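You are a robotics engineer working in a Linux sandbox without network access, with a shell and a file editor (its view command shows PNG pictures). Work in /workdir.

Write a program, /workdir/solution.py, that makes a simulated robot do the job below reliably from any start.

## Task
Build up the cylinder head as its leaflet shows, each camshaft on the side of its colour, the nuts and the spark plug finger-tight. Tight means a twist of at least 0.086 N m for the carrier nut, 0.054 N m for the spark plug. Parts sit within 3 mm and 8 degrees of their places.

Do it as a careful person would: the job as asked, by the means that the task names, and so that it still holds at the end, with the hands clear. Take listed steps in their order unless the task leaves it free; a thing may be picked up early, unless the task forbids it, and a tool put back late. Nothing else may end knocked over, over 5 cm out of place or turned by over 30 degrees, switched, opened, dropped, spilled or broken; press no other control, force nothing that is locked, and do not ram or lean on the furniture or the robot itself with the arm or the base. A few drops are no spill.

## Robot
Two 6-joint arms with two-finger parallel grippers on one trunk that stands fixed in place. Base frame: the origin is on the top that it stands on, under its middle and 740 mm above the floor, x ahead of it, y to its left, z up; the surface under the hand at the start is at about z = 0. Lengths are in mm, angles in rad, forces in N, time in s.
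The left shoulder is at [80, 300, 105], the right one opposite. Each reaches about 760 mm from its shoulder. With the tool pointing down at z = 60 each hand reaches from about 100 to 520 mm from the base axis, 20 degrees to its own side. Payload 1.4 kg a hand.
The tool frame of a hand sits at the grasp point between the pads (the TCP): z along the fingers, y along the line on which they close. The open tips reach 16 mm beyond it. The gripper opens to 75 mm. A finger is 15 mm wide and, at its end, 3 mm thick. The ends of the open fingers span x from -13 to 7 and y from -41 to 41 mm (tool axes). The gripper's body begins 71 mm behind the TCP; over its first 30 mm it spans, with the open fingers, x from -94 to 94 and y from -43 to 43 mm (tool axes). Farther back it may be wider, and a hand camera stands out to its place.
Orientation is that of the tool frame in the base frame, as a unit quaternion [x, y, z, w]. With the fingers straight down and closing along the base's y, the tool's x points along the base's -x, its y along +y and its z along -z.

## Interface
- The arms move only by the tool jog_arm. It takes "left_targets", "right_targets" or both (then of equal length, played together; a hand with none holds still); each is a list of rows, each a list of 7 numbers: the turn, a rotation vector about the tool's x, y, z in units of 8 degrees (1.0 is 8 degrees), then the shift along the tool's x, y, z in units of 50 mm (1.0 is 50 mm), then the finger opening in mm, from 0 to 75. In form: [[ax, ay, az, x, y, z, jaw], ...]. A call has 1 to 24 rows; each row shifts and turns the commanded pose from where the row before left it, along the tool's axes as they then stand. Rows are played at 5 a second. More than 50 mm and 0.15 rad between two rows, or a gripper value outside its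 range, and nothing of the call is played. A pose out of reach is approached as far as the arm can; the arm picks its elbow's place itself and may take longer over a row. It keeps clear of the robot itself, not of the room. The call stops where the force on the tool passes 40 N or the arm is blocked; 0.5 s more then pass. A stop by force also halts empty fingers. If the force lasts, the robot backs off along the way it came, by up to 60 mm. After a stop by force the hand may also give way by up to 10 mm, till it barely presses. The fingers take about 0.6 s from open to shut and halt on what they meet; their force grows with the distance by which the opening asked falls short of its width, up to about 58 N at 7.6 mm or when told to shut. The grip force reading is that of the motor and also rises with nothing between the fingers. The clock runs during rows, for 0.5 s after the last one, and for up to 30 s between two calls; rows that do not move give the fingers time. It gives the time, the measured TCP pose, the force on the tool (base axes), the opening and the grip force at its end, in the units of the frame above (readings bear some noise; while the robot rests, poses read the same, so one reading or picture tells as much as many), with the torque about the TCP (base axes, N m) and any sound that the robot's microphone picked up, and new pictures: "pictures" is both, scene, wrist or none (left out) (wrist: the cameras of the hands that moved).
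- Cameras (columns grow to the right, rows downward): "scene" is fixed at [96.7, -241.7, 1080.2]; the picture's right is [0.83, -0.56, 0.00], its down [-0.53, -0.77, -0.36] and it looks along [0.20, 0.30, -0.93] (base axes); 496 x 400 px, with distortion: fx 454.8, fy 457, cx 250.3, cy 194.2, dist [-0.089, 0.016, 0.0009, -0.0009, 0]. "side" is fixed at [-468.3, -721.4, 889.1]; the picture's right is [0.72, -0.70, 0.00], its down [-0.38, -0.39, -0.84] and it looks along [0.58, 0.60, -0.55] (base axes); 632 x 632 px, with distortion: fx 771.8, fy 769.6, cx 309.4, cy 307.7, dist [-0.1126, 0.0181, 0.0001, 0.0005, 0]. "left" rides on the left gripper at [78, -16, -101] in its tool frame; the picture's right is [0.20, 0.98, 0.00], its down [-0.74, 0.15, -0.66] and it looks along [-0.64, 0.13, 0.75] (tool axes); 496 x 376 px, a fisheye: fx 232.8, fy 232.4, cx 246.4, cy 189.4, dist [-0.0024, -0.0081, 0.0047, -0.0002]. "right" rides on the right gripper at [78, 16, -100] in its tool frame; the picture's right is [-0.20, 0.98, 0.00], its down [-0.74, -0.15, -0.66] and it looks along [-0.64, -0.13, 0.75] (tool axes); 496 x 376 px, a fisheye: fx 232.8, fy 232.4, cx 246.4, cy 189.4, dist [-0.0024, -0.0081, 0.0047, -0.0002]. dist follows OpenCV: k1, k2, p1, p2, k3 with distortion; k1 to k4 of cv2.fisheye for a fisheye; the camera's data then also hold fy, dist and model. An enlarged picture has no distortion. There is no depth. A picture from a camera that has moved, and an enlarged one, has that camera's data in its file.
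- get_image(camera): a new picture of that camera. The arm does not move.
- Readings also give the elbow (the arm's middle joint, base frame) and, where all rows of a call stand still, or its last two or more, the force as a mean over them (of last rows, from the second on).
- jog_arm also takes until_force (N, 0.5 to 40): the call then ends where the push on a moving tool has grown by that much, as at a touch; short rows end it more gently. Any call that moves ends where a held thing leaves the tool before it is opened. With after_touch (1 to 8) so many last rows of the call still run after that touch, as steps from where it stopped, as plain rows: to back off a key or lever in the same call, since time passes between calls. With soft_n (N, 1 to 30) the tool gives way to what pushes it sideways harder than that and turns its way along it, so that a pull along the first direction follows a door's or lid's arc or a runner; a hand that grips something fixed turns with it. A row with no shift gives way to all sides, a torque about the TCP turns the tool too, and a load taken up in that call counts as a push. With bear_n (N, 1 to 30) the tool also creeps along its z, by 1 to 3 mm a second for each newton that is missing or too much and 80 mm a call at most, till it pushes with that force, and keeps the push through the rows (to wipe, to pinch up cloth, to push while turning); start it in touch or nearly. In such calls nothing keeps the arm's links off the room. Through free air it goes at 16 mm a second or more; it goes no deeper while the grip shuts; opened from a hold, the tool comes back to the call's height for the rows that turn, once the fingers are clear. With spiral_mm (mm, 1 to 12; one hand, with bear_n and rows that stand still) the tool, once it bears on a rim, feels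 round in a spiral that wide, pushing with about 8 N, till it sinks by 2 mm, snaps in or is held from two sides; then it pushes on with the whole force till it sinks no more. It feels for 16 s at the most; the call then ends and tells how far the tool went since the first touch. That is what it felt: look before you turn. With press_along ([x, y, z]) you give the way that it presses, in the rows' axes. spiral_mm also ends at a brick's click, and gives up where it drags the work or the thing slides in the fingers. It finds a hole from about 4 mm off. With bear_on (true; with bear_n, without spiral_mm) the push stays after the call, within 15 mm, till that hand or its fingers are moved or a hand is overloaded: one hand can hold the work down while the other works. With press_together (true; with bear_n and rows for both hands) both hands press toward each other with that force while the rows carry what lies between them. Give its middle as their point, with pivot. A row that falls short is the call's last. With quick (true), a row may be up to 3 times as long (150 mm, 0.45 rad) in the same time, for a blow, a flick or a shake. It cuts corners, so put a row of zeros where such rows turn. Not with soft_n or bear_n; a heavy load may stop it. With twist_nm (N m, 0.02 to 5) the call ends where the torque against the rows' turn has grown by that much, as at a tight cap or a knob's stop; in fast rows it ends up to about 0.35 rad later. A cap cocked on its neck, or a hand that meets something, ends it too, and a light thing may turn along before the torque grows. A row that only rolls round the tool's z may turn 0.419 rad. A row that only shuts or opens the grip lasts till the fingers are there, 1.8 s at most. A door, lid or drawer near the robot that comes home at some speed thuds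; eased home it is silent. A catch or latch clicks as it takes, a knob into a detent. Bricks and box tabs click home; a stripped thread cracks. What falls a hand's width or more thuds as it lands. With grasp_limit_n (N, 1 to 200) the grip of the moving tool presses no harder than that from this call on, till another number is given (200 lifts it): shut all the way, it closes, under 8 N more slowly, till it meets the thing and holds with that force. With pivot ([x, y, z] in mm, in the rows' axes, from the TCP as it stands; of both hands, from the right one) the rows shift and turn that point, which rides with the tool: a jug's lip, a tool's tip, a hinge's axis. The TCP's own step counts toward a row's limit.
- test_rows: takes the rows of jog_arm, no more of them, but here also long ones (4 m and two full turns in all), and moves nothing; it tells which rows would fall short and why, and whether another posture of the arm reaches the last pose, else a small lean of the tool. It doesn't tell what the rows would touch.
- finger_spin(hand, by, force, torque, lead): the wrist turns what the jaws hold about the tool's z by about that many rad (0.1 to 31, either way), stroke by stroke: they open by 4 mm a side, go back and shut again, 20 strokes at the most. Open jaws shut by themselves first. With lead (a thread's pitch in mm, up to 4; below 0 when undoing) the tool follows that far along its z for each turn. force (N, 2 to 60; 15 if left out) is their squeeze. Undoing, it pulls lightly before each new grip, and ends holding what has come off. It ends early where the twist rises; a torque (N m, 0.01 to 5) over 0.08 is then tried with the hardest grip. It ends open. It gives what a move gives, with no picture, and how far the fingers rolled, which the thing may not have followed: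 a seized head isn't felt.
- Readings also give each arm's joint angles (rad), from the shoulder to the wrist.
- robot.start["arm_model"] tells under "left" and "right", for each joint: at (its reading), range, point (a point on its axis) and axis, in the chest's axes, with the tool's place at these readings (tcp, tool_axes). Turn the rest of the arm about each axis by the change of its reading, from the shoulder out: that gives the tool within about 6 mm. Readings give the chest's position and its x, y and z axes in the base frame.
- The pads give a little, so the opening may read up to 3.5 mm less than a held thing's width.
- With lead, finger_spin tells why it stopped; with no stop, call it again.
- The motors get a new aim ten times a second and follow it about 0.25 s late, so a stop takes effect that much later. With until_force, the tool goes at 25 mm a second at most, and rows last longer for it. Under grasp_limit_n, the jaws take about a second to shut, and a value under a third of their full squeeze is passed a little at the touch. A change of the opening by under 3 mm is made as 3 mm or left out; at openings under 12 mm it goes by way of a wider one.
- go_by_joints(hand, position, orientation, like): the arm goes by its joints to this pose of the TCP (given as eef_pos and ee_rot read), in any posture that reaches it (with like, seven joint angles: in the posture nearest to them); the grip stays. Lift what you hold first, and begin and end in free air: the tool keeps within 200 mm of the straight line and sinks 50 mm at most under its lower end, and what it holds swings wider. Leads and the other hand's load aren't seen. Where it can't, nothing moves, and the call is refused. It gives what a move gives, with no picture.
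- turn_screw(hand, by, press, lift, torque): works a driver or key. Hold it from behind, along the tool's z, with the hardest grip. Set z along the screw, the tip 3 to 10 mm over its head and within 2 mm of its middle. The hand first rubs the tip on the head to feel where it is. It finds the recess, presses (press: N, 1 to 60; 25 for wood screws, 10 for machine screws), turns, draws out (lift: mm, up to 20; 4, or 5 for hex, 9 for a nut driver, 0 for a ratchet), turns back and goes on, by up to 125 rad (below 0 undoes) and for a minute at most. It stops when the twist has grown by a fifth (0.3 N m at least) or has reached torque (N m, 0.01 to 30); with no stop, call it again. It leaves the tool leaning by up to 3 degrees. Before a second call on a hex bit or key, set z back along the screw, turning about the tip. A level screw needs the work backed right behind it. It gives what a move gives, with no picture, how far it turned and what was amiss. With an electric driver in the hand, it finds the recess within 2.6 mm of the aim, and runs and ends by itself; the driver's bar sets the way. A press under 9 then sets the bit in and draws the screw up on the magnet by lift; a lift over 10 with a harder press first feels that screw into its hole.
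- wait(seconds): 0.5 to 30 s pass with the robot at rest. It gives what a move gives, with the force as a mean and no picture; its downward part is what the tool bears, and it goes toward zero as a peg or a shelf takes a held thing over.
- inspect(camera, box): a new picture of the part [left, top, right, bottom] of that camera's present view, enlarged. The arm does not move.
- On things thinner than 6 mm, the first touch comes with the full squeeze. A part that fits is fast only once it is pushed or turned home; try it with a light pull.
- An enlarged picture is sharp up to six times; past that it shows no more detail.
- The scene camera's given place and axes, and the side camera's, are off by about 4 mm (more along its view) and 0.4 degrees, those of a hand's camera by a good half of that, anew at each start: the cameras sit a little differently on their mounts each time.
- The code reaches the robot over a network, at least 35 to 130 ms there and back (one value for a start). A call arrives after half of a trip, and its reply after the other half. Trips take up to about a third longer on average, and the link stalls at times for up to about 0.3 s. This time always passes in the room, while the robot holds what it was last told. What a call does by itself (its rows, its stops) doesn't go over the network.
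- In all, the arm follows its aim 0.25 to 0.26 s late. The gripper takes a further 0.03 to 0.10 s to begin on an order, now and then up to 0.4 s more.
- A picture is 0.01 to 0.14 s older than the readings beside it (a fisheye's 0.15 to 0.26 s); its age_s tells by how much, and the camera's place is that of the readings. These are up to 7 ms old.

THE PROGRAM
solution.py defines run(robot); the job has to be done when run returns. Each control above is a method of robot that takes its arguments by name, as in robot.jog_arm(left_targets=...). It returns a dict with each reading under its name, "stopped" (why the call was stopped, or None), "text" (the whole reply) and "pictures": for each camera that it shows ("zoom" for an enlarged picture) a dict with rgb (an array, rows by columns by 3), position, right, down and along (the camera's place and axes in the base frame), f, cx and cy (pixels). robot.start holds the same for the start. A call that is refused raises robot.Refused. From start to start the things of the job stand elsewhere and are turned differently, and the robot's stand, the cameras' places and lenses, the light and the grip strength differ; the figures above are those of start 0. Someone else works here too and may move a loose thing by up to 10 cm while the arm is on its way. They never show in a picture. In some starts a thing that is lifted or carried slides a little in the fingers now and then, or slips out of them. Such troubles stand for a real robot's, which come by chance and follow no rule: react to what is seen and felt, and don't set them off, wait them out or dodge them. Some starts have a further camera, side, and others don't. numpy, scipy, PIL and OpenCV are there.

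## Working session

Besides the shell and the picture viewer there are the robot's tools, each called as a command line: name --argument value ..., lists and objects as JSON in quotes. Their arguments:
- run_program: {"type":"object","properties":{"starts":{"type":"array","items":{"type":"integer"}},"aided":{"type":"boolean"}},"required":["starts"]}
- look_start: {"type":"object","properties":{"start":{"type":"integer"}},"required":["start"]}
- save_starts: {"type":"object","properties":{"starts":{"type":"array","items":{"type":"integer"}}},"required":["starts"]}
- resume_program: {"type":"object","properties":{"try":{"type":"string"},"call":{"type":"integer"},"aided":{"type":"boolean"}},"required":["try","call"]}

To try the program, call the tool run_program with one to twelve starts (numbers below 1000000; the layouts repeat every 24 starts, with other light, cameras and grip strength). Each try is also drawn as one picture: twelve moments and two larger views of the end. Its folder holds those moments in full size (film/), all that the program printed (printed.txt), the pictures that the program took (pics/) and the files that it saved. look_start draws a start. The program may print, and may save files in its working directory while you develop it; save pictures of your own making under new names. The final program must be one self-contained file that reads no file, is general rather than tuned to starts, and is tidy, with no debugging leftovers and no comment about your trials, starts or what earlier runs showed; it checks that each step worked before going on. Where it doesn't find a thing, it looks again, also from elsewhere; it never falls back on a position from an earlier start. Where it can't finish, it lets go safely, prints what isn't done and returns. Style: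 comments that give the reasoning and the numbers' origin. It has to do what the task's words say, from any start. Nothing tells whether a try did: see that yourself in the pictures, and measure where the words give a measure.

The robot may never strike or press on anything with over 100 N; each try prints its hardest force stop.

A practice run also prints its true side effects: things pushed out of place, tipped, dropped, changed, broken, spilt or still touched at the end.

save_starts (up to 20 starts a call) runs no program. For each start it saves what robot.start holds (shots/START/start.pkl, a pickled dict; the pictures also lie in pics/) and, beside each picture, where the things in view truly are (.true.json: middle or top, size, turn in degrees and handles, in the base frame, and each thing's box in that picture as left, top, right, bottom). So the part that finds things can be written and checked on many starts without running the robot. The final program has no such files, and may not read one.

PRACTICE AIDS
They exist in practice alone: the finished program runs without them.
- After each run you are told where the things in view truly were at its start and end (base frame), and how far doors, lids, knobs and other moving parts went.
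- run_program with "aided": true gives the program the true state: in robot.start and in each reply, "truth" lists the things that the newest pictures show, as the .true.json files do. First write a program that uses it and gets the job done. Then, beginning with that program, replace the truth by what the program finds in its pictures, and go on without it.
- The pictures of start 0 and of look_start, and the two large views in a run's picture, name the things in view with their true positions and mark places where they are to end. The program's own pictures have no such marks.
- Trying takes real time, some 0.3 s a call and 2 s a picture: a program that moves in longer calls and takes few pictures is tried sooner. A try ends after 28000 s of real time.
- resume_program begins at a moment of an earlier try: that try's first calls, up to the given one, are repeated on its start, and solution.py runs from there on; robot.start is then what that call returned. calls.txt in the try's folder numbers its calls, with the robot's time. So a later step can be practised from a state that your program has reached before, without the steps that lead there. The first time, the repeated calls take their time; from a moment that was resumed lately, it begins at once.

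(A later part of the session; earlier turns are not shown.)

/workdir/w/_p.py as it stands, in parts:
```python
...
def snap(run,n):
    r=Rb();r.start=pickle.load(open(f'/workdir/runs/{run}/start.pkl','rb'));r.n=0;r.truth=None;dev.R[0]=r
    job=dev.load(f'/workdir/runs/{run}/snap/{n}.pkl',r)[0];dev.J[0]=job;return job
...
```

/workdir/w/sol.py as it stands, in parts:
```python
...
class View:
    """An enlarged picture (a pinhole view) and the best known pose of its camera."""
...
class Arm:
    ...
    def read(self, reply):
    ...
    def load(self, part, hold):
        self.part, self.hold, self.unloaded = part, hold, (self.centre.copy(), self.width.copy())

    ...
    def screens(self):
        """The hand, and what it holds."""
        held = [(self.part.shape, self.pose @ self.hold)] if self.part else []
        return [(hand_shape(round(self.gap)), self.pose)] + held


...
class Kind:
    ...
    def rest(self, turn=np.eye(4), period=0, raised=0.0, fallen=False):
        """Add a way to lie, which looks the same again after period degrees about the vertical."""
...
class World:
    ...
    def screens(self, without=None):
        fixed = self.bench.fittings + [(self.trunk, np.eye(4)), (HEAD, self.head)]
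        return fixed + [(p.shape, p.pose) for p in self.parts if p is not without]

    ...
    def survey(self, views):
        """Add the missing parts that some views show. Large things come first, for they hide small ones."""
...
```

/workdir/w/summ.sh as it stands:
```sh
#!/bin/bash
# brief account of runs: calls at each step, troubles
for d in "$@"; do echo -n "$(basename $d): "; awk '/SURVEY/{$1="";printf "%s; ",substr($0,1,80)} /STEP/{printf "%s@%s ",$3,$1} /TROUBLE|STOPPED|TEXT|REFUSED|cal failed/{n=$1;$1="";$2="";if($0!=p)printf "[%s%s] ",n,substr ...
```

run_program --starts '[116,108,113,114,106,98,110,84,91,95]' --aided true

```text
start 116: the program ran to its end; ended at 849 s after 280 calls; force stops 0; side effects: none; picture: runs/052_start116/film.png
truly, at the start (base frame, mm): blue inlet camshaft middle [408.0, 588.0, 34.0], turned -93.0 degrees; red exhaust camshaft middle [324.0, 591.0, 34.0], turned -93.0 degrees; bucket tappet middle [149.0, 650.0, 11.0], turned -118.0 degrees; bucket tappet middle [166.0, 573.0, 11.0], turned 164.0 degrees; bucket tappet middle [262.0, 511.0, 11.0], turned 74.0 degrees; bucket tappet middle [231.0, 404.0, 11.0], turned 39.0 degrees; dowel pin middle [474.0, 118.0, 12.0], turned -26.0 degrees; cam carrier middle [524.0, 415.0, 9.0], turned -10.0 degrees; dowel pin middle [435.0, 166.0, 12.0], turned 126.0 degrees; cam carrier middle [204.0, 222.0, 9.0], turned 37.0 degrees; carrier nut middle [326.0, 86.0, 6.0], turned 93.0 degrees; carrier nut middle [327.0, 203.0, 6.0], turned 101.0 degrees; carrier nut middle [438.0, 222.0, 6.0], turned -146.0 degrees; carrier nut middle [296.0, 131.0, 6.0], turned -21.0 degrees; spark plug middle [498.0, 178.0, 48.0], turned -90.0 degrees; gearbox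 mainshaft middle [365.0, -200.0, 104.0], turned -90.0 degrees
truly, at the end (base frame, mm): blue inlet camshaft middle [402.0, 388.0, 98.0], turned -90.0 degrees; red exhaust camshaft middle [326.0, 388.0, 98.0], turned -90.0 degrees; bucket tappet middle [149.0, 650.0, 11.0], turned -118.0 degrees; bucket tappet middle [166.0, 573.0, 11.0], turned 164.0 degrees; bucket tappet middle [262.0, 511.0, 11.0], turned 74.0 degrees; bucket tappet middle [231.0, 404.0, 11.0], turned 39.0 degrees; dowel pin middle [474.0, 118.0, 12.0], turned -26.0 degrees; cam carrier middle [524.0, 415.0, 9.0], turned -10.0 degrees; dowel pin middle [435.0, 166.0, 12.0], turned 126.0 degrees; cam carrier middle [204.0, 222.0, 9.0], turned 37.0 degrees; carrier nut middle [326.0, 86.0, 6.0], turned 93.0 degrees; carrier nut middle [327.0, 203.0, 6.0], turned 101.0 degrees; carrier nut middle [438.0, 222.0, 6.0], turned -146.0 degrees; carrier nut middle [296.0, 131.0, 6.0], turned -21.0 degrees; spark plug middle [498.0, 178.0, 48.0], turned -90.0 degrees
END ok 2 calls 280 real 1091 cpu 492

start 108: the program ran to its end; ended at 285 s after 126 calls; force stops 0; side effects: none; picture: runs/052_start108/film.png
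truly, at the start (base frame, mm): blue inlet camshaft middle [483.0, 610.0, 34.0], turned -91.0 degrees; red exhaust camshaft middle [399.0, 611.0, 34.0], turned -91.0 degrees; bucket tappet middle [125.0, 532.0, 11.0], turned 146.0 degrees; bucket tappet middle [502.0, 411.0, 11.0], turned 85.0 degrees; bucket tappet middle [83.0, 592.0, 11.0], turned -175.0 degrees; bucket tappet middle [132.0, 329.0, 11.0], turned -2.0 degrees; dowel pin middle [270.0, 177.0, 12.0], turned 102.0 degrees; cam carrier middle [345.0, 244.0, 9.0], turned -80.0 degrees; dowel pin middle [486.0, 308.0, 12.0], turned -15.0 degrees; cam carrier middle [211.0, 435.0, 9.0], turned -178.0 degrees; carrier nut middle [230.0, 295.0, 6.0], turned 154.0 degrees; carrier nut middle [453.0, 229.0, 6.0], turned 103.0 degrees; carrier nut middle [206.0, 245.0, 6.0], turned 41.0 degrees; carrier nut middle [521.0, 306.0, 6.0], turned -176.0 degrees; spark plug middle [429.0, 108.0, 48.0], turned -95.0 degrees; gearbox mainshaft middle [365.0, -200.0, 104.0], turned -90.0 degrees
truly, at the end (base frame, mm): blue inlet camshaft middle [403.0, 389.0, 98.0], turned -90.0 degrees; red exhaust camshaft middle [326.0, 388.0, 98.0], turned -90.0 degrees; bucket tappet middle [125.0, 532.0, 11.0], turned 146.0 degrees; bucket tappet middle [502.0, 411.0, 11.0], turned 85.0 degrees; bucket tappet middle [83.0, 592.0, 11.0], turned -175.0 degrees; bucket tappet middle [132.0, 329.0, 11.0], turned -2.0 degrees; dowel pin middle [270.0, 177.0, 12.0], turned 102.0 degrees; cam carrier middle [345.0, 244.0, 9.0], turned -80.0 degrees; dowel pin middle [486.0, 308.0, 12.0], turned -15.0 degrees; cam carrier middle [211.0, 435.0, 9.0], turned -178.0 degrees; carrier nut middle [230.0, 295.0, 6.0], turned 154.0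 degrees; carrier nut middle [453.0, 229.0, 6.0], turned 103.0 degrees; carrier nut middle [206.0, 245.0, 6.0], turned 41.0 degrees; carrier nut middle [521.0, 306.0, 6.0], turned -176.0 degrees; spark plug middle [429.0, 108.0, 48.0], turned -95.0 degrees
END ok 2 calls 126 real 554 cpu 121

start 113: the program ran to its end; ended at 235 s after 124 calls; force stops 0; side effects: none; picture: runs/052_start113/film.png
truly, at the start (base frame, mm): blue inlet camshaft middle [424.0, 604.0, 34.0], turned -93.0 degrees; red exhaust camshaft middle [340.0, 609.0, 34.0], turned -93.0 degrees; bucket tappet middle [493.0, 499.0, 11.0], turned -158.0 degrees; bucket tappet middle [292.0, 208.0, 11.0], turned 75.0 degrees; bucket tappet middle [123.0, 559.0, 11.0], turned -126.0 degrees; bucket tappet middle [327.0, 483.0, 11.0], turned 76.0 degrees; dowel pin middle [201.0, 347.0, 12.0], turned 29.0 degrees; cam carrier middle [188.0, 432.0, 9.0], turned 95.0 degrees; dowel pin middle [515.0, 437.0, 12.0], turned 22.0 degrees; cam carrier middle [399.0, 218.0, 9.0], turned -38.0 degrees; carrier nut middle [191.0, 127.0, 6.0], turned -124.0 degrees; carrier nut middle [280.0, 253.0, 6.0], turned 82.0 degrees; carrier nut middle [503.0, 340.0, 6.0], turned 0.0 degrees; carrier nut middle [257.0, 368.0, 6.0], turned 50.0 degrees; spark plug middle [499.0, 208.0, 48.0], turned -88.0 degrees; gearbox mainshaft middle [365.0, -200.0, 104.0], turned -90.0 degrees
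truly, at the end (base frame, mm): blue inlet camshaft middle [403.0, 388.0, 98.0], turned -90.0 degrees; red exhaust camshaft middle [326.0, 388.0, 98.0], turned -90.0 degrees; bucket tappet middle [493.0, 499.0, 11.0], turned -158.0 degrees; bucket tappet middle [292.0, 208.0, 11.0], turned 75.0 degrees; bucket tappet middle [123.0, 559.0, 11.0], turned -126.0 degrees; bucket tappet middle [327.0, 483.0, 11.0], turned 76.0 degrees; dowel pin middle [201.0, 347.0, 12.0], turned 29.0 degrees; cam carrier middle [188.0, 432.0, 9.0], turned 95.0 degrees; dowel pin middle [515.0, 437.0, 12.0], turned 22.0 degrees; cam carrier middle [399.0, 218.0, 9.0], turned -38.0 degrees; carrier nut middle [191.0, 127.0, 6.0], turned -124.0 degrees; carrier nut middle [280.0, 253.0, 6.0], turned 82.0 degrees; carrier nut middle [503.0, 340.0, 6.0], turned 0.0 degrees; carrier nut middle [257.0, 368.0, 6.0], turned 50.0 degrees; spark plug middle [499.0, 208.0, 48.0], turned -88.0 degrees
END ok 2 calls 124 real 419 cpu 77

start 114: the program ran to its end; ended at 770 s after 443 calls; force stops 0; side effects: none; picture: runs/052_start114/film.png
truly, at the start (base frame, mm): blue inlet camshaft middle [482.0, 602.0, 34.0], turned -102.0 degrees; red exhaust camshaft middle [163.0, 531.0, 18.0], turned 144.0 degrees; bucket tappet middle [502.0, 453.0, 11.0], turned -160.0 degrees; bucket tappet middle [228.0, 287.0, 11.0], turned 170.0 degrees; bucket tappet middle [95.0, 626.0, 11.0], turned 138.0 degrees; bucket tappet middle [261.0, 576.0, 11.0], turned 112.0 degrees; dowel pin middle [476.0, 335.0, 12.0], turned 96.0 degrees; cam carrier middle [150.0, 291.0, 9.0], turned -169.0 degrees; dowel pin middle [235.0, 358.0, 12.0], turned -42.0 degrees; cam carrier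 middle [361.0, 169.0, 9.0], turned 75.0 degrees; carrier nut middle [339.0, 225.0, 6.0], turned -27.0 degrees; carrier nut middle [543.0, 86.0, 6.0], turned 119.0 degrees; carrier nut middle [275.0, 238.0, 6.0], turned -129.0 degrees; carrier nut middle [196.0, 130.0, 6.0], turned -102.0 degrees; spark plug middle [487.0, 206.0, 48.0], turned -103.0 degrees; pin stand middle [496.0, 243.0, 12.0], turned -103.0 degrees
truly, at the end (base frame, mm): blue inlet camshaft middle [403.0, 387.0, 98.0], turned -90.0 degrees; red exhaust camshaft middle [326.0, 387.0, 98.0], turned -90.0 degrees; bucket tappet middle [502.0, 453.0, 11.0], turned -160.0 degrees; bucket tappet middle [228.0, 287.0, 11.0], turned 170.0 degrees; bucket tappet middle [95.0, 626.0, 11.0], turned 138.0 degrees; bucket tappet middle [261.0, 576.0, 11.0], turned 112.0 degrees; dowel pin middle [476.0, 335.0, 12.0], turned 96.0 degrees; cam carrier middle [150.0, 291.0, 9.0], turned -169.0 degrees; dowel pin middle [235.0, 358.0, 12.0], turned -42.0 degrees; cam carrier middle [361.0, 169.0, 9.0], turned 75.0 degrees; carrier nut middle [339.0, 225.0, 6.0], turned -27.0 degrees; carrier nut middle [543.0, 86.0, 6.0], turned 119.0 degrees; carrier nut middle [275.0, 238.0, 6.0], turned -129.0 degrees; carrier nut middle [196.0, 130.0, 6.0], turned -102.0 degrees; spark plug middle [487.0, 206.0, 48.0], turned -103.0 degrees
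END ok 2 calls 443 real 856 cpu 203

start 106: the program ran to its end; ended at 272 s after 143 calls; force stops 0; side effects: none; picture: runs/052_start106/film.png
truly, at the start (base frame, mm): blue inlet camshaft middle [466.0, 593.0, 34.0], turned -83.0 degrees; red exhaust camshaft middle [238.0, 290.0, 18.0], turned 94.0 degrees; bucket tappet middle [287.0, 535.0, 11.0], turned -47.0 degrees; bucket tappet middle [264.0, 592.0, 11.0], turned -84.0 degrees; bucket tappet middle [218.0, 656.0, 11.0], turned -81.0 degrees; bucket tappet middle [201.0, 451.0, 11.0], turned 170.0 degrees; dowel pin middle [381.0, 155.0, 12.0], turned 125.0 degrees; cam carrier middle [114.0, 456.0, 9.0], turned 34.0 degrees; dowel pin middle [416.0, 127.0, 12.0], turned 113.0 degrees; cam carrier middle [172.0, 169.0, 9.0], turned -7.0 degrees; carrier nut middle [514.0, 382.0, 6.0], turned -135.0 degrees; carrier nut middle [488.0, 459.0, 6.0], turned -153.0 degrees; carrier nut middle [294.0, 163.0, 6.0], turned -38.0 degrees; carrier nut middle [442.0, 180.0, 6.0], turned -39.0 degrees; spark plug middle [490.0, 202.0, 48.0], turned -91.0 degrees; gearbox mainshaft middle [365.0, -200.0, 104.0], turned -90.0 degrees
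truly, at the end (base frame, mm): blue inlet camshaft middle [402.0, 388.0, 98.0], turned -90.0 degrees; red exhaust camshaft middle [326.0, 388.0, 98.0], turned -90.0 degrees; bucket tappet middle [287.0, 535.0, 11.0], turned -47.0 degrees; bucket tappet middle [264.0, 592.0, 11.0], turned -84.0 degrees; bucket tappet middle [218.0, 656.0, 11.0], turned -81.0 degrees; bucket tappet middle [201.0, 451.0, 11.0], turned 170.0 degrees; dowel pin middle [381.0, 155.0, 12.0], turned 125.0 degrees; cam carrier middle [114.0, 456.0, 9.0], turned 34.0 degrees; dowel pin middle [416.0, 127.0, 12.0], turned 113.0 degrees; cam carrier middle [172.0, 169.0, 9.0], turned -7.0 degrees; carrier nut middle [514.0, 382.0, 6.0], turned -135.0 degrees; carrier nut middle [488.0, 459.0, 6.0], turned -153.0 degrees; carrier nut middle [294.0, 163.0, 6.0], turned -38.0 degrees; carrier nut middle [442.0, 180.0, 6.0], turned -39.0 degrees; spark plug middle [490.0, 202.0, 48.0], turned -91.0 degrees
END ok 2 calls 143 real 488 cpu 91

start 98: the program ran to its end; ended at 479 s after 274 calls; force stops 0; side effects: none; picture: runs/052_start98/film.png
truly, at the start (base frame, mm): blue inlet camshaft middle [353.0, 529.0, 34.0], turned -92.0 degrees; red exhaust camshaft middle [269.0, 532.0, 34.0], turned -92.0 degrees; bucket tappet middle [446.0, 319.0, 11.0], turned 4.0 degrees; bucket tappet middle [199.0, 478.0, 11.0], turned -165.0 degrees; bucket tappet middle [158.0, 535.0, 11.0], turned -59.0 degrees; bucket tappet middle [435.0, 543.0, 11.0], turned -24.0 degrees; dowel pin middle [333.0, 407.0, 22.0], turned -141.0 degrees; cam carrier middle [161.0, 372.0, 9.0], turned 173.0 degrees; dowel pin middle [442.0, 205.0, 12.0], turned -92.0 degrees; cam carrier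 middle [328.0, 233.0, 9.0], turned -90.0 degrees; carrier nut middle [189.0, 236.0, 6.0], turned -136.0 degrees; carrier nut middle [311.0, 95.0, 6.0], turned 51.0 degrees; carrier nut middle [269.0, 156.0, 6.0], turned -64.0 degrees; carrier nut middle [184.0, 95.0, 6.0], turned -34.0 degrees; spark plug middle [402.0, 88.0, 48.0], turned -111.0 degrees; gearbox mainshaft middle [315.0, -250.0, 104.0], turned -90.0 degrees
truly, at the end (base frame, mm): blue inlet camshaft middle [352.0, 339.0, 98.0], turned -90.0 degrees; red exhaust camshaft middle [277.0, 338.0, 98.0], turned -90.0 degrees; bucket tappet middle [446.0, 319.0, 11.0], turned 4.0 degrees; bucket tappet middle [199.0, 478.0, 11.0], turned -165.0 degrees; bucket tappet middle [158.0, 535.0, 11.0], turned -59.0 degrees; bucket tappet middle [435.0, 543.0, 11.0], turned -24.0 degrees; dowel pin middle [333.0, 407.0, 22.0], turned -141.0 degrees; cam carrier middle [161.0, 372.0, 9.0], turned 173.0 degrees; dowel pin middle [442.0, 205.0, 12.0], turned -92.0 degrees; cam carrier middle [328.0, 233.0, 9.0], turned -90.0 degrees; carrier nut middle [189.0, 236.0, 6.0], turned -136.0 degrees; carrier nut middle [311.0, 95.0, 6.0], turned 51.0 degrees; carrier nut middle [269.0, 156.0, 6.0], turned -64.0 degrees; carrier nut middle [184.0, 95.0, 6.0], turned -34.0 degrees; spark plug middle [402.0, 88.0, 48.0], turned -111.0 degrees; end cover middle [245.0, -610.0, 14.0], turned -90.0 degrees
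END ok 2 calls 274 real 642 cpu 124

start 110: the program ran to its end; ended at 318 s after 158 calls; force stops 0; side effects: none; picture: runs/052_start110/film.png
truly, at the start (base frame, mm): blue inlet camshaft middle [479.0, 290.0, 34.0], turned -85.0 degrees; red exhaust camshaft middle [215.0, 167.0, 18.0], turned -160.0 degrees; bucket tappet middle [257.0, 341.0, 11.0], turned 47.0 degrees; bucket tappet middle [524.0, 80.0, 11.0], turned 171.0 degrees; bucket tappet middle [316.0, 299.0, 11.0], turned -76.0 degrees; bucket tappet middle [262.0, 251.0, 11.0], turned 137.0 degrees; dowel pin middle [494.0, 169.0, 12.0], turned -53.0 degrees; cam carrier middle [165.0, 33.0, 9.0], turned 86.0 degrees; dowel pin middle [258.0, -92.0, 12.0], turned 146.0 degrees; cam carrier middle [462.0, -210.0, 9.0], turned 98.0 degrees; carrier nut middle [158.0, -195.0, 6.0], turned -52.0 degrees; carrier nut middle [327.0, -57.0, 6.0], turned -141.0 degrees; carrier nut middle [306.0, -98.0, 6.0], turned 168.0 degrees; carrier nut middle [375.0, -43.0, 6.0], turned 114.0 degrees; spark plug middle [450.0, -131.0, 48.0], turned -110.0 degrees; large golden gear middle [377.0, -285.0, 19.0], turned -90.0 degrees
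truly, at the end (base frame, mm): blue inlet camshaft middle [404.0, 88.0, 98.0], turned -90.0 degrees; red exhaust camshaft middle [326.0, 88.0, 98.0], turned -90.0 degrees; bucket tappet middle [257.0, 341.0, 11.0], turned 47.0 degrees; bucket tappet middle [524.0, 80.0, 11.0], turned 171.0 degrees; bucket tappet middle [316.0, 299.0, 11.0], turned -76.0 degrees; bucket tappet middle [262.0, 251.0, 11.0], turned 137.0 degrees; dowel pin middle [494.0, 169.0, 12.0], turned -53.0 degrees; cam carrier middle [165.0, 33.0, 9.0], turned 86.0 degrees; dowel pin middle [258.0, -92.0, 12.0], turned 146.0 degrees; cam carrier middle [462.0, -210.0, 9.0], turned 98.0 degrees; carrier nut middle [158.0, -195.0, 6.0], turned -52.0 degrees; carrier nut middle [327.0, -57.0, 6.0], turned -141.0 degrees; carrier nut middle [306.0, -98.0, 6.0], turned 168.0 degrees; carrier nut middle [375.0, -43.0, 6.0], turned 114.0 degrees; spark plug middle [450.0, -131.0, 48.0], turned -110.0 degrees
END ok 2 calls 158 real 535 cpu 105

start 84: the program ran to its end; ended at 316 s after 159 calls; force stops 0; side effects: none; picture: runs/052_start84/film.png
truly, at the start (base frame, mm): blue inlet camshaft middle [483.0, 610.0, 34.0], turned -91.0 degrees; red exhaust camshaft middle [399.0, 611.0, 34.0], turned -91.0 degrees; bucket tappet middle [125.0, 532.0, 11.0], turned 146.0 degrees; bucket tappet middle [502.0, 411.0, 11.0], turned 85.0 degrees; bucket tappet middle [83.0, 592.0, 11.0], turned -175.0 degrees; bucket tappet middle [132.0, 329.0, 11.0], turned -2.0 degrees; dowel pin middle [270.0, 177.0, 12.0], turned 102.0 degrees; cam carrier middle [345.0, 244.0, 9.0], turned -80.0 degrees; dowel pin middle [486.0, 308.0, 12.0], turned -15.0 degrees; cam carrier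 middle [211.0, 435.0, 9.0], turned -178.0 degrees; carrier nut middle [230.0, 295.0, 6.0], turned 154.0 degrees; carrier nut middle [453.0, 229.0, 6.0], turned 103.0 degrees; carrier nut middle [206.0, 245.0, 6.0], turned 41.0 degrees; carrier nut middle [521.0, 306.0, 6.0], turned -176.0 degrees; spark plug middle [429.0, 108.0, 48.0], turned -95.0 degrees; gearbox mainshaft middle [365.0, -200.0, 104.0], turned -90.0 degrees
truly, at the end (base frame, mm): blue inlet camshaft middle [402.0, 388.0, 98.0], turned -90.0 degrees; red exhaust camshaft middle [326.0, 388.0, 98.0], turned -90.0 degrees; bucket tappet middle [125.0, 532.0, 11.0], turned 146.0 degrees; bucket tappet middle [502.0, 411.0, 11.0], turned 85.0 degrees; bucket tappet middle [83.0, 592.0, 11.0], turned -175.0 degrees; bucket tappet middle [132.0, 329.0, 11.0], turned -2.0 degrees; dowel pin middle [270.0, 177.0, 12.0], turned 102.0 degrees; cam carrier middle [345.0, 244.0, 9.0], turned -80.0 degrees; dowel pin middle [486.0, 308.0, 12.0], turned -15.0 degrees; cam carrier middle [211.0, 435.0, 9.0], turned -178.0 degrees; carrier nut middle [230.0, 295.0, 6.0], turned 154.0 degrees; carrier nut middle [453.0, 229.0, 6.0], turned 103.0 degrees; carrier nut middle [206.0, 245.0, 6.0], turned 41.0 degrees; carrier nut middle [521.0, 306.0, 6.0], turned -176.0 degrees; spark plug middle [429.0, 108.0, 48.0], turned -95.0 degrees
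END ok 2 calls 159 real 564 cpu 111

start 91: the program ran to its end; ended at 373 s after 207 calls; force stops 0; side effects: none; picture: runs/052_start91/film.png
truly, at the start (base frame, mm): blue inlet camshaft middle [501.0, 315.0, 34.0], turned -100.0 degrees; red exhaust camshaft middle [418.0, 329.0, 34.0], turned -100.0 degrees; bucket tappet middle [296.0, 349.0, 11.0], turned 22.0 degrees; bucket tappet middle [297.0, 277.0, 11.0], turned -111.0 degrees; bucket tappet middle [143.0, 234.0, 11.0], turned 122.0 degrees; bucket tappet middle [514.0, 155.0, 11.0], turned 176.0 degrees; dowel pin middle [226.0, 218.0, 12.0], turned 6.0 degrees; cam carrier middle [241.0, 23.0, 9.0], turned 61.0 degrees; dowel pin middle [596.0, -104.0, 12.0], turned -17.0 degrees; cam carrier middle [316.0, -72.0, 9.0], turned -115.0 degrees; carrier nut middle [410.0, -26.0, 6.0], turned 134.0 degrees; carrier nut middle [202.0, 182.0, 6.0], turned 24.0 degrees; carrier nut middle [438.0, -122.0, 6.0], turned -73.0 degrees; carrier nut middle [485.0, 80.0, 6.0], turned 117.0 degrees; spark plug middle [511.0, -59.0, 48.0], turned -90.0 degrees; double sliding gear middle [370.0, -330.0, 29.0], turned -90.0 degrees
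truly, at the end (base frame, mm): blue inlet camshaft middle [402.0, 137.0, 98.0], turned -90.0 degrees; red exhaust camshaft middle [326.0, 137.0, 98.0], turned -90.0 degrees; bucket tappet middle [296.0, 349.0, 11.0], turned 22.0 degrees; bucket tappet middle [297.0, 277.0, 11.0], turned -111.0 degrees; bucket tappet middle [143.0, 234.0, 11.0], turned 122.0 degrees; bucket tappet middle [514.0, 155.0, 11.0], turned 176.0 degrees; dowel pin middle [226.0, 218.0, 12.0], turned 6.0 degrees; cam carrier middle [241.0, 23.0, 9.0], turned 61.0 degrees; dowel pin middle [596.0, -104.0, 12.0], turned -17.0 degrees; cam carrier middle [316.0, -72.0, 9.0], turned -115.0 degrees; carrier nut middle [410.0, -26.0, 6.0], turned 134.0 degrees; carrier nut middle [202.0, 182.0, 6.0], turned 24.0 degrees; carrier nut middle [438.0, -122.0, 6.0], turned -73.0 degrees; carrier nut middle [485.0, 80.0, 6.0], turned 117.0 degrees; spark plug middle [511.0, -59.0, 48.0], turned -90.0 degrees
END ok 2 calls 207 real 549 cpu 100

start 95: the program ran to its end; ended at 491 s after 259 calls; force stops 0; side effects: none; picture: runs/052_start95/film.png
truly, at the start (base frame, mm): blue inlet camshaft middle [462.0, 292.0, 34.0], turned -92.0 degrees; red exhaust camshaft middle [221.0, 126.0, 23.0], turned 10.0 degrees; bucket tappet middle [178.0, 46.0, 11.0], turned 0.0 degrees; bucket tappet middle [394.0, -32.0, 11.0], turned 103.0 degrees; bucket tappet middle [289.0, 192.0, 11.0], turned 3.0 degrees; bucket tappet middle [201.0, 237.0, 11.0], turned -75.0 degrees; dowel pin middle [402.0, -189.0, 12.0], turned 160.0 degrees; cam carrier middle [140.0, -29.0, 9.0], turned 112.0 degrees; dowel pin middle [210.0, -133.0, 12.0], turned -146.0 degrees; cam carrier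 middle [381.0, -103.0, 9.0], turned 63.0 degrees; carrier nut middle [219.0, 34.0, 6.0], turned 45.0 degrees; carrier nut middle [274.0, -136.0, 6.0], turned 2.0 degrees; carrier nut middle [102.0, -105.0, 6.0], turned -45.0 degrees; carrier nut middle [203.0, 191.0, 6.0], turned 85.0 degrees; spark plug middle [490.0, -161.0, 48.0], turned -94.0 degrees; large golden gear middle [377.0, -285.0, 19.0], turned -90.0 degrees
truly, at the end (base frame, mm): blue inlet camshaft middle [403.0, 89.0, 98.0], turned -90.0 degrees; red exhaust camshaft middle [326.0, 88.0, 98.0], turned -90.0 degrees; bucket tappet middle [178.0, 46.0, 11.0], turned 0.0 degrees; bucket tappet middle [394.0, -32.0, 11.0], turned 103.0 degrees; bucket tappet middle [289.0, 192.0, 11.0], turned 3.0 degrees; bucket tappet middle [201.0, 237.0, 11.0], turned -75.0 degrees; dowel pin middle [402.0, -189.0, 12.0], turned 160.0 degrees; cam carrier middle [140.0, -29.0, 9.0], turned 112.0 degrees; dowel pin middle [210.0, -133.0, 12.0], turned -146.0 degrees; cam carrier middle [381.0, -103.0, 9.0], turned 63.0 degrees; carrier nut middle [219.0, 34.0, 6.0], turned 45.0 degrees; carrier nut middle [274.0, -136.0, 6.0], turned 2.0 degrees; carrier nut middle [102.0, -105.0, 6.0], turned -45.0 degrees; carrier nut middle [203.0, 191.0, 6.0], turned 85.0 degrees; spark plug middle [490.0, -161.0, 48.0], turned -94.0 degrees
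END ok 2 calls 259 real 673 cpu 142
```

```bash
cd /workdir/runs; ../w/summ.sh 052*; for d in 052*; do echo $d; grep -h -E "z side|confirm cam|deliver \[|fetch" $d/log.txt | cut -c1-100; done; grep -h ends 052*/log.txt | awk '{printf "%s/%s/%s ", $3,$4,$5}'; grep -h SNAP 052*/log.txt | awk '{printf "%s ", $NF}'
```

```text
052_start106:  SURVEY 106 err [-5. -8.] max 3 [' rest 0.53', 'stand 0.69'] missed []; 0@45 1@88  FINAL {'blue inlet camshaft': (4,), 'red exhaust camshaft': (3,)} END ok
052_start108:  SURVEY 108 err [-14. 9.] max 17 [' rest 0.47', 'stand 0.63'] missed []; 0@45 1@73 [76  the camshaft is not where it was]  FINAL {'blue inlet camshaft': (5,), 'red exhaust camshaft': (4,)} END ok
052_start110:  SURVEY 110 err [ 6. -2.] max 1 [' rest 0.58', 'stand 0.72'] missed []; 0@60 1@125  FINAL {'blue inlet camshaft': (4,), 'red exhaust camshaft': (4,)} END ok
052_start113:  SURVEY 113 err [ 3. 13.] max 3 [' rest 0.59', 'stand 0.62', 'FALSE dowel [519. ; 0@48 1@90  FINAL {'blue inlet camshaft': (5,), 'red exhaust camshaft': (4,)} END ok
052_start114:  SURVEY 114 err [-2. -6.] max 5 [' rest 0.83', 'stand 0.50'] missed []; 0@43 1@138 (relay) (relay)  FINAL {'blue inlet camshaft': (5,), 'red exhaust camshaft': (4,)} END ok
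052_start116:  SURVEY 116 err [-1. 2.] max 9 ['stand 0.65', 'FALSE nut [439. 691. 5.] 0.51'] m; 0@85 1@131 [173  the camshaft is not where it was]  FINAL {'blue inlet camshaft': (6,), 'red exhaust camshaft': (5,)} END ok
052_start84:  SURVEY 84 err [-2. -4.] max 2 [' rest 0.61', 'stand 0.74'] missed []; 0@37 1@123  FINAL {'blue inlet camshaft': (5,), 'red exhaust camshaft': (5,)} END ok
052_start91:  SURVEY 91 err [ 2. -0.] max 1 [' rest 0.62', 'stand 0.84'] missed []; 0@58 1@153  FINAL {'blue inlet camshaft': (4,), 'red exhaust camshaft': (4,)} END ok
052_start95:  SURVEY 95 err [2. 5.] max 4 [' rest 0.60', 'stand 0.74'] missed []; 0@81 [97  stopped in row 4 (left hand): the held thi] [97  the left arm was stopped: stopped in row 4] 1@218  FINAL {'blue inlet camshaft': (5,), 'red exhaust camshaft': (5,)} END ok
052_start98:  SURVEY 98 err [10. 4.] max 4 [' rest 0.60', 'stand 0.69'] missed []; 0@62 [131  the camshaft did not go in] 1@198  FINAL {'blue inlet camshaft': (5,), 'red exhaust camshaft': (5,)} END ok
052_start106
45  fetch camshaft [460. 585. 34.] left grasp 148 2.35 5.01
84     z side [-0.16 0.44 0.44] | T [37. 8. 98.] off [-0.5 -1.1 -0.4] tilt 4/4
88   confirm camshaft [-0.61 -0.27 0.58] 4.42
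89  fetch camshaft [234. 282. 17.] left grasp 156 0.91 2.21
136     z side [0.32 -0.32 0.03] | T [-39. 8. 98.] off [-1. -0.4 -0.1] tilt 3/4
140   confirm camshaft [-0.51 -0.25 -0.05] 3.07
052_start108
45  fetch camshaft [468. 621. 34.] left grasp 136 2.86 5.40
69     z side [0.19 0.32 1.23] | T [38. 9. 98.] off [0. -0. -1.2] tilt 5/4
73   confirm camshaft [0.02 0.57 0.25] 5.24
73  fetch camshaft [393. 635. 17.] left grasp 157 4.20 6.17
82  fetch camshaft [386. 621. 34.] left grasp 28 2.48 38.97
85  fetch camshaft [386. 624. 34.] left grasp 161 2.37 5.14
119     z side [0.02 0.36 0.54] | T [-39. 8. 98.] off [-0.7 -1.1 -0.6] tilt 4/5
123   confirm camshaft [-0.61 -0.14 0.78] 4.50
052_start110
60  fetch camshaft [485. 288. 34.] left grasp 144 1.58 3.24
85     z side [0.08 0.16 -0.27] | T [37. 8. 98.] off [-0.8 -0.9 0.3] tilt 6/5
89   confirm camshaft [-0.41 -0.01 -0.27] 5.95
89  fetch camshaft [409. 87. 98.] left grasp 144 1.81 3.48
121     z side [0.59 -0.27 0.45] | T [37. 8. 98.] off [-1.3 -0.4 -0.4] tilt 4/5
125   confirm camshaft [0.81 -0.74 -0.33] 3.63
126  fetch camshaft [222. 166. 15.] left grasp 156 1.02 2.43
150     z side [0.51 0.23 0.18] | T [-39. 8. 98.] off [-1.2 -0.9 -0.2] tilt 4/4
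154   confirm camshaft [-0.57 0.04 0.05] 4.05
052_start113
48  fetch camshaft [427. 620. 34.] left grasp 148 2.21 4.92
86     z side [0.17 -0.47 0.41] | T [38. 8. 98.] off [0.1 -0.2 -0.5] tilt 5/5
90   confirm camshaft [-0.36 -0.74 0.53] 4.93
90  fetch camshaft [344. 625. 34.] left grasp 161 1.60 4.35
117     z side [-0.33 0.25 0.82] | T [-39. 8. 98.] off [-0.4 -0.9 -0.8] tilt 4/4
121   confirm camshaft [-0.57 -0.48 0.83] 3.83
052_start114
43  fetch camshaft [481. 599. 34.] left grasp 136 2.80 5.34
101     z side [0.62 -1.35 0.58] | T [38. 7. 99.] off [-0.3 -0.4 0.3] tilt 5/5
105   confirm camshaft [-0.76 -1.23 0.45] 10.82
105  fetch camshaft [402. 382. 98.] left grasp 156 1.68 3.19
134     z side [0.21 -1.1 0.44] | T [38. 7. 98.] off [0.1 -0.6 -0.5] tilt 5/5
138   confirm camshaft [-0.46 -1.35 -0.34] 4.34
139  fetch camshaft [161. 527. 20.] left grasp 156 0.73 2.13
144  fetch camshaft [165. 524. 20.] left grasp 252 1.78 33.15
162  deliver [397. 608. 34.] 3.65 0.00 -36.01
179  fetch camshaft [395. 597. 34.] left grasp 193 1.71 14.34
182  fetch camshaft [396. 599. 36.] left grasp 169 3.40 6.73
214  deliver [397. 605. 34.] 1.61 0.00 -0.07
233  fetch camshaft [395. 598. 34.] left grasp 156 1.95 3.35
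236  fetch camshaft [393. 594. 36.] left grasp 156 1.59 2.98
270     z side [-0.22 0.14 -0.12] | T [-39. 8. 98.] off [-0.5 -0.8 0.1] tilt 5/4
274   confirm camshaft [-0.18 -0.22 -0.33] 11.01
274  fetch camshaft [326. 383. 98.] left grasp 156 1.65 3.04
311     z side [0.35 0.82 0.17] | T [-38. 8. 98.] off [-0. -1.5 -0.3] tilt 5/5
315   confirm camshaft [-0.32 -0.26 -0.34] 10.50
315  fetch camshaft [326. 383. 98.] left grasp 156 1.64 3.03
352     z side [-0.37 1.56 -0.07] | T [-38. 8. 98.] off [0.7 -2.3 0. ] tilt 6/6
356   confirm camshaft [-0.54 -0.15 -0.28] 10.84
356  fetch camshaft [326. 383. 98.] left grasp 156 1.65 3.04
393     z side [-0.15 0.35 0.17] | T [-39. 8. 98.] off [-0.5 -1.1 -0.2] tilt 5/5
397   confirm camshaft [-0.62 -0.62 -0.27] 10.86
397  fetch camshaft [326. 382. 98.] left grasp 156 1.64 3.04
436     z side [-0.26 -0.31 0.17] | T [-39. 7. 98.] off [-0.5 -1.4 -0.2] tilt 4/4
440   confirm camshaft [-0.2 -1.09 0.27] 3.48
052_start116
85  fetch camshaft [413. 597. 24.] left grasp 136 1.95 4.52
89  fetch camshaft [409. 591. 37.] left grasp 136 1.83 4.41
127     z side [0.1 -0.98 0.31] | T [38. 8. 98.] off [0.1 0.3 -0.3] tilt 4/4
131   confirm camshaft [-0.44 -0.74 0.31] 5.27
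169  fetch camshaft [325. 679. 16.] left grasp 157 2.79 4.98
179  fetch camshaft [324. 593. 33.] left grasp 161 1.48 4.25
234     z side [0.26 0.31 0.57] | T [-38. 9. 98.] off [0. -0. -0.7] tilt 4/4
238   confirm camshaft [-0.58 -0.09 0.75] 8.18
238  fetch camshaft [327. 390. 99.] left grasp 156 1.42 2.71
273     z side [0.55 -0.82 -0.13] | T [-39. 8. 98.] off [-1.3 0.1 0. ] tilt 5/5
277   confirm camshaft [-0.5 -0.43 0.05] 4.64
052_start84
37  fetch camshaft [482. 607. 34.] left grasp 136 2.90 5.47
79     z side [0.18 -0.17 1.23] | T [38. 8. 98.] off [0.1 -0.5 -1.2] tilt 6/5
83   confirm camshaft [-0.75 -0.49 0.23] 9.57
83  fetch camshaft [401. 384. 98.] left grasp 156 1.55 3.08
119     z side [-0.23 -0.1 0.32] | T [37. 8. 98.] off [-0.5 -0.6 -0.4] tilt 5/5
123   confirm camshaft [-0.53 -0.43 -0.2 ] 4.62
123  fetch camshaft [398. 609. 34.] left grasp 161 1.91 4.69
152     z side [0.36 0.25 0.6 ] | T [-39. 8. 98.] off [-1.1 -1. -0.7] tilt 5/5
156   confirm camshaft [-0.57 -0.41 1. ] 4.87
052_start91
58  fetch camshaft [503. 316. 34.] left grasp 144 1.99 3.54
94     z side [0.47 2. 0.56] | T [37. 9. 99.] off [-1.2 -1.7 0.4] tilt 4/5
98   confirm camshaft [-0.18 0.51 0.03] 5.88
98  fetch camshaft [404. 139. 98.] left grasp 144 1.67 3.22
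149     z side [0.21 -0.97 0.38] | T [37. 7. 98.] off [-0.9 -0.7 -0.5] tilt 4/4
153   confirm camshaft [-0.5 -1.31 -0.11] 4.69
153  fetch camshaft [420. 330. 34.] left grasp 144 1.50 2.74
199     z side [0.28 -0.04 0.32] | T [-39. 7. 98.] off [-1. -1.7 -0.3] tilt 4/4
203   confirm camshaft [-0.53 -1.01 -0.12] 4.47
052_start95
81  fetch camshaft [465. 299. 34.] left grasp 144 1.52 3.14
106  fetch camshaft [463. 296. 34.] left grasp 24 1.81 38.77
109  fetch camshaft [463. 296. 33.] left grasp 120 1.40 4.71
142     z side [0.07 1.12 0.03] | T [38. 9. 98.] off [0.3 -0.8 -0.1] tilt 5/5
146   confirm camshaft [-0.13 0.52 -0.31] 5.54
146  fetch camshaft [405. 94. 98.] left grasp 146 2.48 5.25
214     z side [0.54 1.1 0.55] | T [38. 9. 98.] off [-0.2 -0.8 -0.5] tilt 5/5
218   confirm camshaft [0.04 0.18 -0.19] 5.19
219  fetch camshaft [222. 131. 21.] left grasp 157 1.38 2.80
251     z side [-0.55 0.33 2.08] | T [-39. 9. 100.] off [-0.2 -0. 0.1] tilt 5/5
255   confirm camshaft [-0.49 0.03 0.29] 4.44
052_start98
62  fetch camshaft [364. 536. 34.] left grasp 148 1.33 3.88
143     z side [-0.1 0.06 0.52] | T [27.31 3.16 98. ] off [-10.3 -5.6 -0.5] tilt 4/4
147   confirm camshaft [-0.46 -0.88 0.71] 5.68
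147  fetch camshaft [363. 343. 99.] left grasp 156 1.24 2.47
194     z side [0.18 0.18 -0.16] | T [26.31 4.16 98. ] off [-11.6 -4.7 0.2] tilt 5/5
198   confirm camshaft [-0.57 0.37 -0.34] 5.14
198  fetch camshaft [280. 539. 34.] left grasp 161 1.11 3.93
234     z side [0.5 1. 1.17] | T [-48.69 4.16 98. ] off [-10.9 -5.5 -1.2] tilt 5/5
238   confirm camshaft [-0.63 0.51 0.48] 10.54
239  fetch camshaft [287. 344. 99.] left grasp 156 1.17 2.33
267     z side [-0.11 -1.27 -0.21] | T [-48.69 3.16 98. ] off [-10.3 -4.3 0.2] tilt 5/5
271   confirm camshaft [-0.37 -0.67 -0.06] 4.86
0.71/0.71/0.42 0.71/0.71/0.45 0.64/0.64/0.42 0.68/0.68/0.42 0.72/0.72/0.43 0.73/0.72/0.46 0.63/0.62/0.40 0.65/0.65/0.43 0.65/0.65/0.44 0.27/0.27/0.28 0.63/0.61/0.37 0.56/0.55/0.36 0.69/0.69/0.46 0.72/0.72/0.47 0.70/0.71/0.48 0.62/0.62/0.40 0.65/0.65/0.41 0.59/0.60/0.39 0.60/0.61/0.40 0.64/0.64/0.40 0.63/0.63/0.42 0.59/0.59/0.39 0.64/0.64/0.41 0.65/0.65/0.42 0.68/0.67/0.42 0.68/0.68/0.46 0.64/0.64/0.40 0.69/0.69/0.43 0.73/0.73/0.50 0.76/0.76/0.49 0.66/0.66/0.39 0.67/0.67/0.45 0.67/0.67/0.45 0.68/0.67/0.43 0.67/0.67/0.45 0.70/0.70/0.42 0.69/0.69/0.43 0.68/0.68/0.42 0.73/0.73/0.39 0.69/0.69/0.43 0.72/0.72/0.44 0.74/0.74/0.40 0.73/0.73/0.43 0.69/0.69/0.50 0.75/0.75/0.48 0.72/0.72/0.47 0.70/0.70/0.46 0.69/0.69/0.46 0.70/0.71/0.49 0.68/0.67/0.44 0.70/0.70/0.44 0.70/0.70/0.48 0.70/0.70/0.48 0.69/0.70/0.47 0.70/0.70/0.48 0.68/0.68/0.49 0.69/0.69/0.44 0.69/0.69/0.46 0.57/0.57/0.40 0.59/0.59/0.37 0.64/0.64/0.44 0.64/0.64/0.41 0.17/0.17/0.13 0.48/0.48/0.37 0.64/0.65/0.42 0.67/0.67/0.44 0.68/0.69/0.42 0.62/0.62/0.42 0.64/0.64/0.42 0.61/0.61/0.42 0.50/0.54/0.34 0.53/0.56/0.36 0.54/0.55/0.34 0.52/0.52/0.36 0.57/0.58/0.40 0.59/0.59/0.37 0.58/0.58/0.37 0.58/0.59/0.41 0.61/0.62/0.41 0.63/0.63/0.42 0.66/0.66/0.42 0.67/0.67/0.42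 0.63/0.64/0.40 0.65/0.65/0.45 0.66/0.65/0.41 0.67/0.67/0.45 0.71/0.71/0.42 0.68/0.69/0.43 0.64/0.63/0.43 0.65/0.65/0.42 0.57/0.56/0.37 0.61/0.61/0.36 0.63/0.63/0.38 0.70/0.70/0.42 0.59/0.58/0.37 0.67/0.67/0.43 0.63/0.63/0.40 0.65/0.63/0.43 0.60/0.60/0.45 0.59/0.59/0.45 0.65/0.65/0.41 0.67/0.67/0.41 0.71/0.71/0.47 0.61/0.60/0.41 0.67/0.67/0.42 0.67/0.67/0.40 0.68/0.68/0.44 0.72/0.72/0.44 0.73/0.73/0.49 0.73/0.73/0.49 0.66/0.66/0.43 0.68/0.68/0.44 0.67/0.68/0.43 288 288 288 275 275 275 306 306 306 303 303 303 278 278 278 244 244 244 273 273 273 286 286 286 310 310 310 288 288 288 
```

```bash
cd /workdir/runs; grep -v -E "^[0-9]+ +(cal|z |aim|head|best|loose|rolled|unload|risen|load|resid|faint nut|spare nut)" 052_start116/log.txt | cut -c1-130 | sed -n 12,90p; ls 052_start116/pics | sed -n 1,200p | grep -v json | tr '\n' ' ' | cut -c1-900
```

```text
18  found nut  [295. 133. 6.] 0.65
18  found nut  [326. 205. 6.] 0.61
18  found dowel brass [472. 119. 12.] 0.88
18  found dowel brass [434. 168. 12.] 0.88
35  offsets [-3.6 -7.5 2.3 8.2 3.4 -33.7] foot [1.8 3.9 -0.8]
39  look left [426. 526. 11.] 53.96
39  found camshaft blue [413. 597. 24.] 0.38
39  found tappet  [167. 575. 11.] 0.58
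39  faint tappet  [429. 456. 21.] 0.34
39  faint tappet  [333. 539. 11.] 0.32
43  look left [132. 622. 11.] 50.00
43  found tappet  [148. 655. 11.] 0.84
43  spare tappet  [429. 456. 21.] 0.34
43  spare tappet  [333. 539. 11.] 0.32
48  look left [602. 642. 11.] 35.21
52  look left [618. 101. 11.] 32.80
52  found nut  [439. 691. 5.] 0.51
57  look left [121. 425. 11.] 24.17
61  look left [519. 381. 11.] 22.72
65  look left [119. 142. 11.] 15.12
69  look left [408. 93. 11.] 11.44
73  look left [554. 525. 11.] 10.72
77  look left [564. 211. 11.] 9.56
81  look left [519. 401. 11.] 8.02
85  look left [305. 116. 11.] 7.49
85 SNAP clock 344 real 695 cpu 259 rss 244
85 SURVEY 116 err [-1.  2.] max 9 ['stand 0.65', 'FALSE nut [439. 691.   5.] 0.51'] missed [('mshaft', 324, 591, 34), ('er nut', 3
85 STEP 0 camshaft
85  fetch camshaft [413. 597. 24.] left grasp 136 1.95 4.52
89    ends 0.57 0.57 0.40
89    part 0.57 [-4.25 -6.1 12.88] [-5.11 0.01 -2.21] | T [43. 208. 34.] off [-0.1 -1.5 -2.5] tilt 0/1
89  fetch camshaft [409. 591. 37.] left grasp 136 1.83 4.41
92    ends 0.59 0.59 0.37
92    part 0.59 [-0.31 -0.4 -0.08] [0.05 -0.12 0.12] | T [43. 208. 34.] off [0.2 -1.1 -2.4] tilt 0/1
96    ends 0.64 0.64 0.44
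96    part 0.64 [0.55 0.94 -0.51] [0.15 -0.06 0.06] | T [43. 208. 34.] off [-0.3 -2. -1.9] tilt 0/1
102    grasp [-0.36 0.75 -0.08] gap 27.40 54.40
104    held 0.68 0.40 27.40 [0.51 0.18 0.38 0.08 -0.07 0.88] | T [35. 204. 44.] off [-1.2 -0.6 -2. ] tilt 3/3
104  deliver seat 2.31 0.00 -2.44
108    held 0.67 0.67 27.40 [0.2 -0.09 -0.25 -0.03 0.11 -0.12] | T [31. 8. 119.] off [0. -1.1 0.2] tilt 1/1
123     dip 4.00 [-0.18 -0.56 0.28] | T [38. 8. 99.] off [0.4 -0.1 0.8] tilt 1/1
128     TRUE blue [402.0, 388.0, 98.0] 5
131    ends 0.64 0.64 0.41
131    part 0.64 [-0.3 0.54 -0.04] [-0.2 -0.97 0.41] | T [37. 8. 98.] off [-0.6 -0.3 -0.3] tilt 5/5
131   confirm camshaft [-0.44 -0.74 0.31] 5.27
131 SNAP clock 441 real 753 cpu 284 rss 244
131 STEP 1 camshaft
136  look left [431. 90. 11.] 6.13
140  look left [609. 621. 11.] 5.96
144  look left [558. 233. 11.] 5.70
148  look left [531. 441. 11.] 4.09
153  look left [305. 116. 11.] 4.01
158  look left [608. 160. 11.] 3.69
169  found camshaft rest  [366. 583. 10.] 0.44
169  found camshaft red [325. 679. 16.] 0.32
169  fetch camshaft [325. 679. 16.] left grasp 157 2.79 4.98
173    ends 0.17 0.17 0.13
173    part 0.17 [5.07 -4.79 0.22] [-0.12 152.04 7.47] | T [-41. 211. 34.] off [-5.7 -81.5 17.7] tilt 0/149
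173 TROUBLE the camshaft is not where it was
178  look left [326. 621. 11.] 45.76
178  found camshaft red [326. 594. 35.] 0.49
178  spare camshaft red [325. 594. 17.] 0.29
179    ends 0.48 0.48 0.37
179    part 0.48 [-0.82 0.03 -1.42] [0.46 3.24 0.01] | T [-41. 211. 34.] off [0.6 -1. 1.6] tilt 0/3
179  fetch camshaft [324. 593. 33.] left grasp 161 1.48 4.25
182    ends 0.64 0.65 0.42
182    part 0.65 [1.26 0.83 4.08] [0.44 -3.27 -0.1 ] | T [-41. 211. 34.] off [-0.6 -1.9 -2.5] tilt 0/1
185    ends 0.67 0.67 0.44
185    part 0.67 [-0.8 0.82 -0.13] [0.04 -0.06 0.07] | T [-41. 211. 34.] off [0.2 -2.7 -2.4] tilt 0/1
189    grasp [-0.36 -0.57 -0.5 ] gap 27.40 53.60
191    held 0.62 0.54 27.40 [0.37 -0.03 -0.07 -0.3 -0.22 0.03] | T [-47. 205. 49.] off [-0.3 -2.1 -1.8] tilt 3/2
191  deliver seat 2.43 0.00 -2.44
195    held 0.62 0.62 27.40 [0.04 0.16 -0.11 -0.12 0.07 0.22] | T [-38. 6. 128.] off [0. -0.6 -0.1] tilt 2/2
231     dip 4.00 [-0.51 1.49 0.78] | T [-38. 9. 98.] off [0.8 -1.2 -0.8] tilt 0/0
235     TRUE red  [326.0, 389.0, 98.0] 8
238    ends 0.68 0.69 0.42
238    part 0.69 [-0.54 -0.1 0.09] [-0.59 -3.67 0.07] | T [-39. 9. 98.] off [-0.4 0.1 -0.8] tilt 8/8
238   confirm camshaft [-0.58 -0.09 0.75] 8.18
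238  fetch camshaft [327. 390. 99.] left grasp 156 1.42 2.71
000_left.png 000_right.png 000_scene.png 000_side.png 012_scene.png 013_zoom.png 014_zoom.png 015_zoom.png 016_zoom.png 017_zoom.png 018_zoom.png 019_zoom.png 020_zoom.png 021_zoom.png 026_zoom.png 027_zoom.png 031_zoom.png 036_zoom.png 039_zoom.png 043_zoom.png 047_zoom.png 048_zoom.png 052_zoom.png 053_zoom.png 059_zoom.png 060_zoom.png 064_zoom.png 065_zoom.png 070_zoom.png 071_zoom.png 075_zoom.png 076_zoom.png 080_zoom.png 081_zoom.png 085_zoom.png 086_zoom.png 090_zoom.png 091_zoom.png 095_zoom.png 096_zoom.png 100_zoom.png 101_zoom.png 105_zoom.png 106_zoom.png 111_zoom.png 115_zoom.png 119_zoom.png 128_zoom.png 131_zoom.png 132_zoom.png 145_zoom.png 147_zoom.png 155_zoom.png 156_zoom.png 161_zoom.png 162_zoom.png 166_zoom.png 167_zoom.png 170_zoom.png 171_zoom.png 175_zoom.png 176_zoom.png 181_zoom.png 182_zoom.png 187_zoom.png 188_zoom.png 194_zoom.png 195_zoom.png 196_zoom.png 
```

```bash
cd /workdir/w; cat > /tmp/t116.py <<'EOF'
import json
job=snap('052_start116',85);arm=job.arms[0];world=job.world
f=open('/workdir/runs/052_start116/rec.pkl','rb');R={}
while 1:
    try: n,name,k,r=pickle.load(f);R[n]=(name,k,r)
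    except EOFError: break
print([(n,R[n][0]) for n in range(35,41)])
arm.command=None;arm.read(R[37][2]);arm.bias=np.eye(4)
def view(n):
    j=json.load(open(f'/workdir/runs/052_start116/pics/{n:03d}_zoom.json'));j['rgb']=cv2.imread(f'/workdir/runs/052_start116/pics/{n:03d}_zoom.png')[...,::-1].copy()
    return View(j,arm.camera,arm.screens())
sol.log=lambda *a:print(*a) if a[0] in (' found',' spare') and a[1].startswith('cam') else None
parts=[p for p in world.parts if p.kind is not CAMSHAFT]
for extra in (0,1):
    if extra: CAMSHAFT.rest(period=360,raised=8.5);print(CAMSHAFT.rests[1][0][2,3])
    world.parts=list(parts);t=time.time();world.survey([view(47),view(48)]);print(time.time()-t)
EOF
./P < /tmp/t116.py
```

```text
[(35, 'inspect'), (36, 'test_rows'), (37, 'jog_arm'), (38, 'inspect'), (39, 'inspect'), (40, 'test_rows')]
 found camshaft blue [413. 596.  23.] 0.3763578611791954
16.87586236000061
34.0
 found camshaft blue [414. 601.  31.] 0.32909005154963167
27.963884830474854
```

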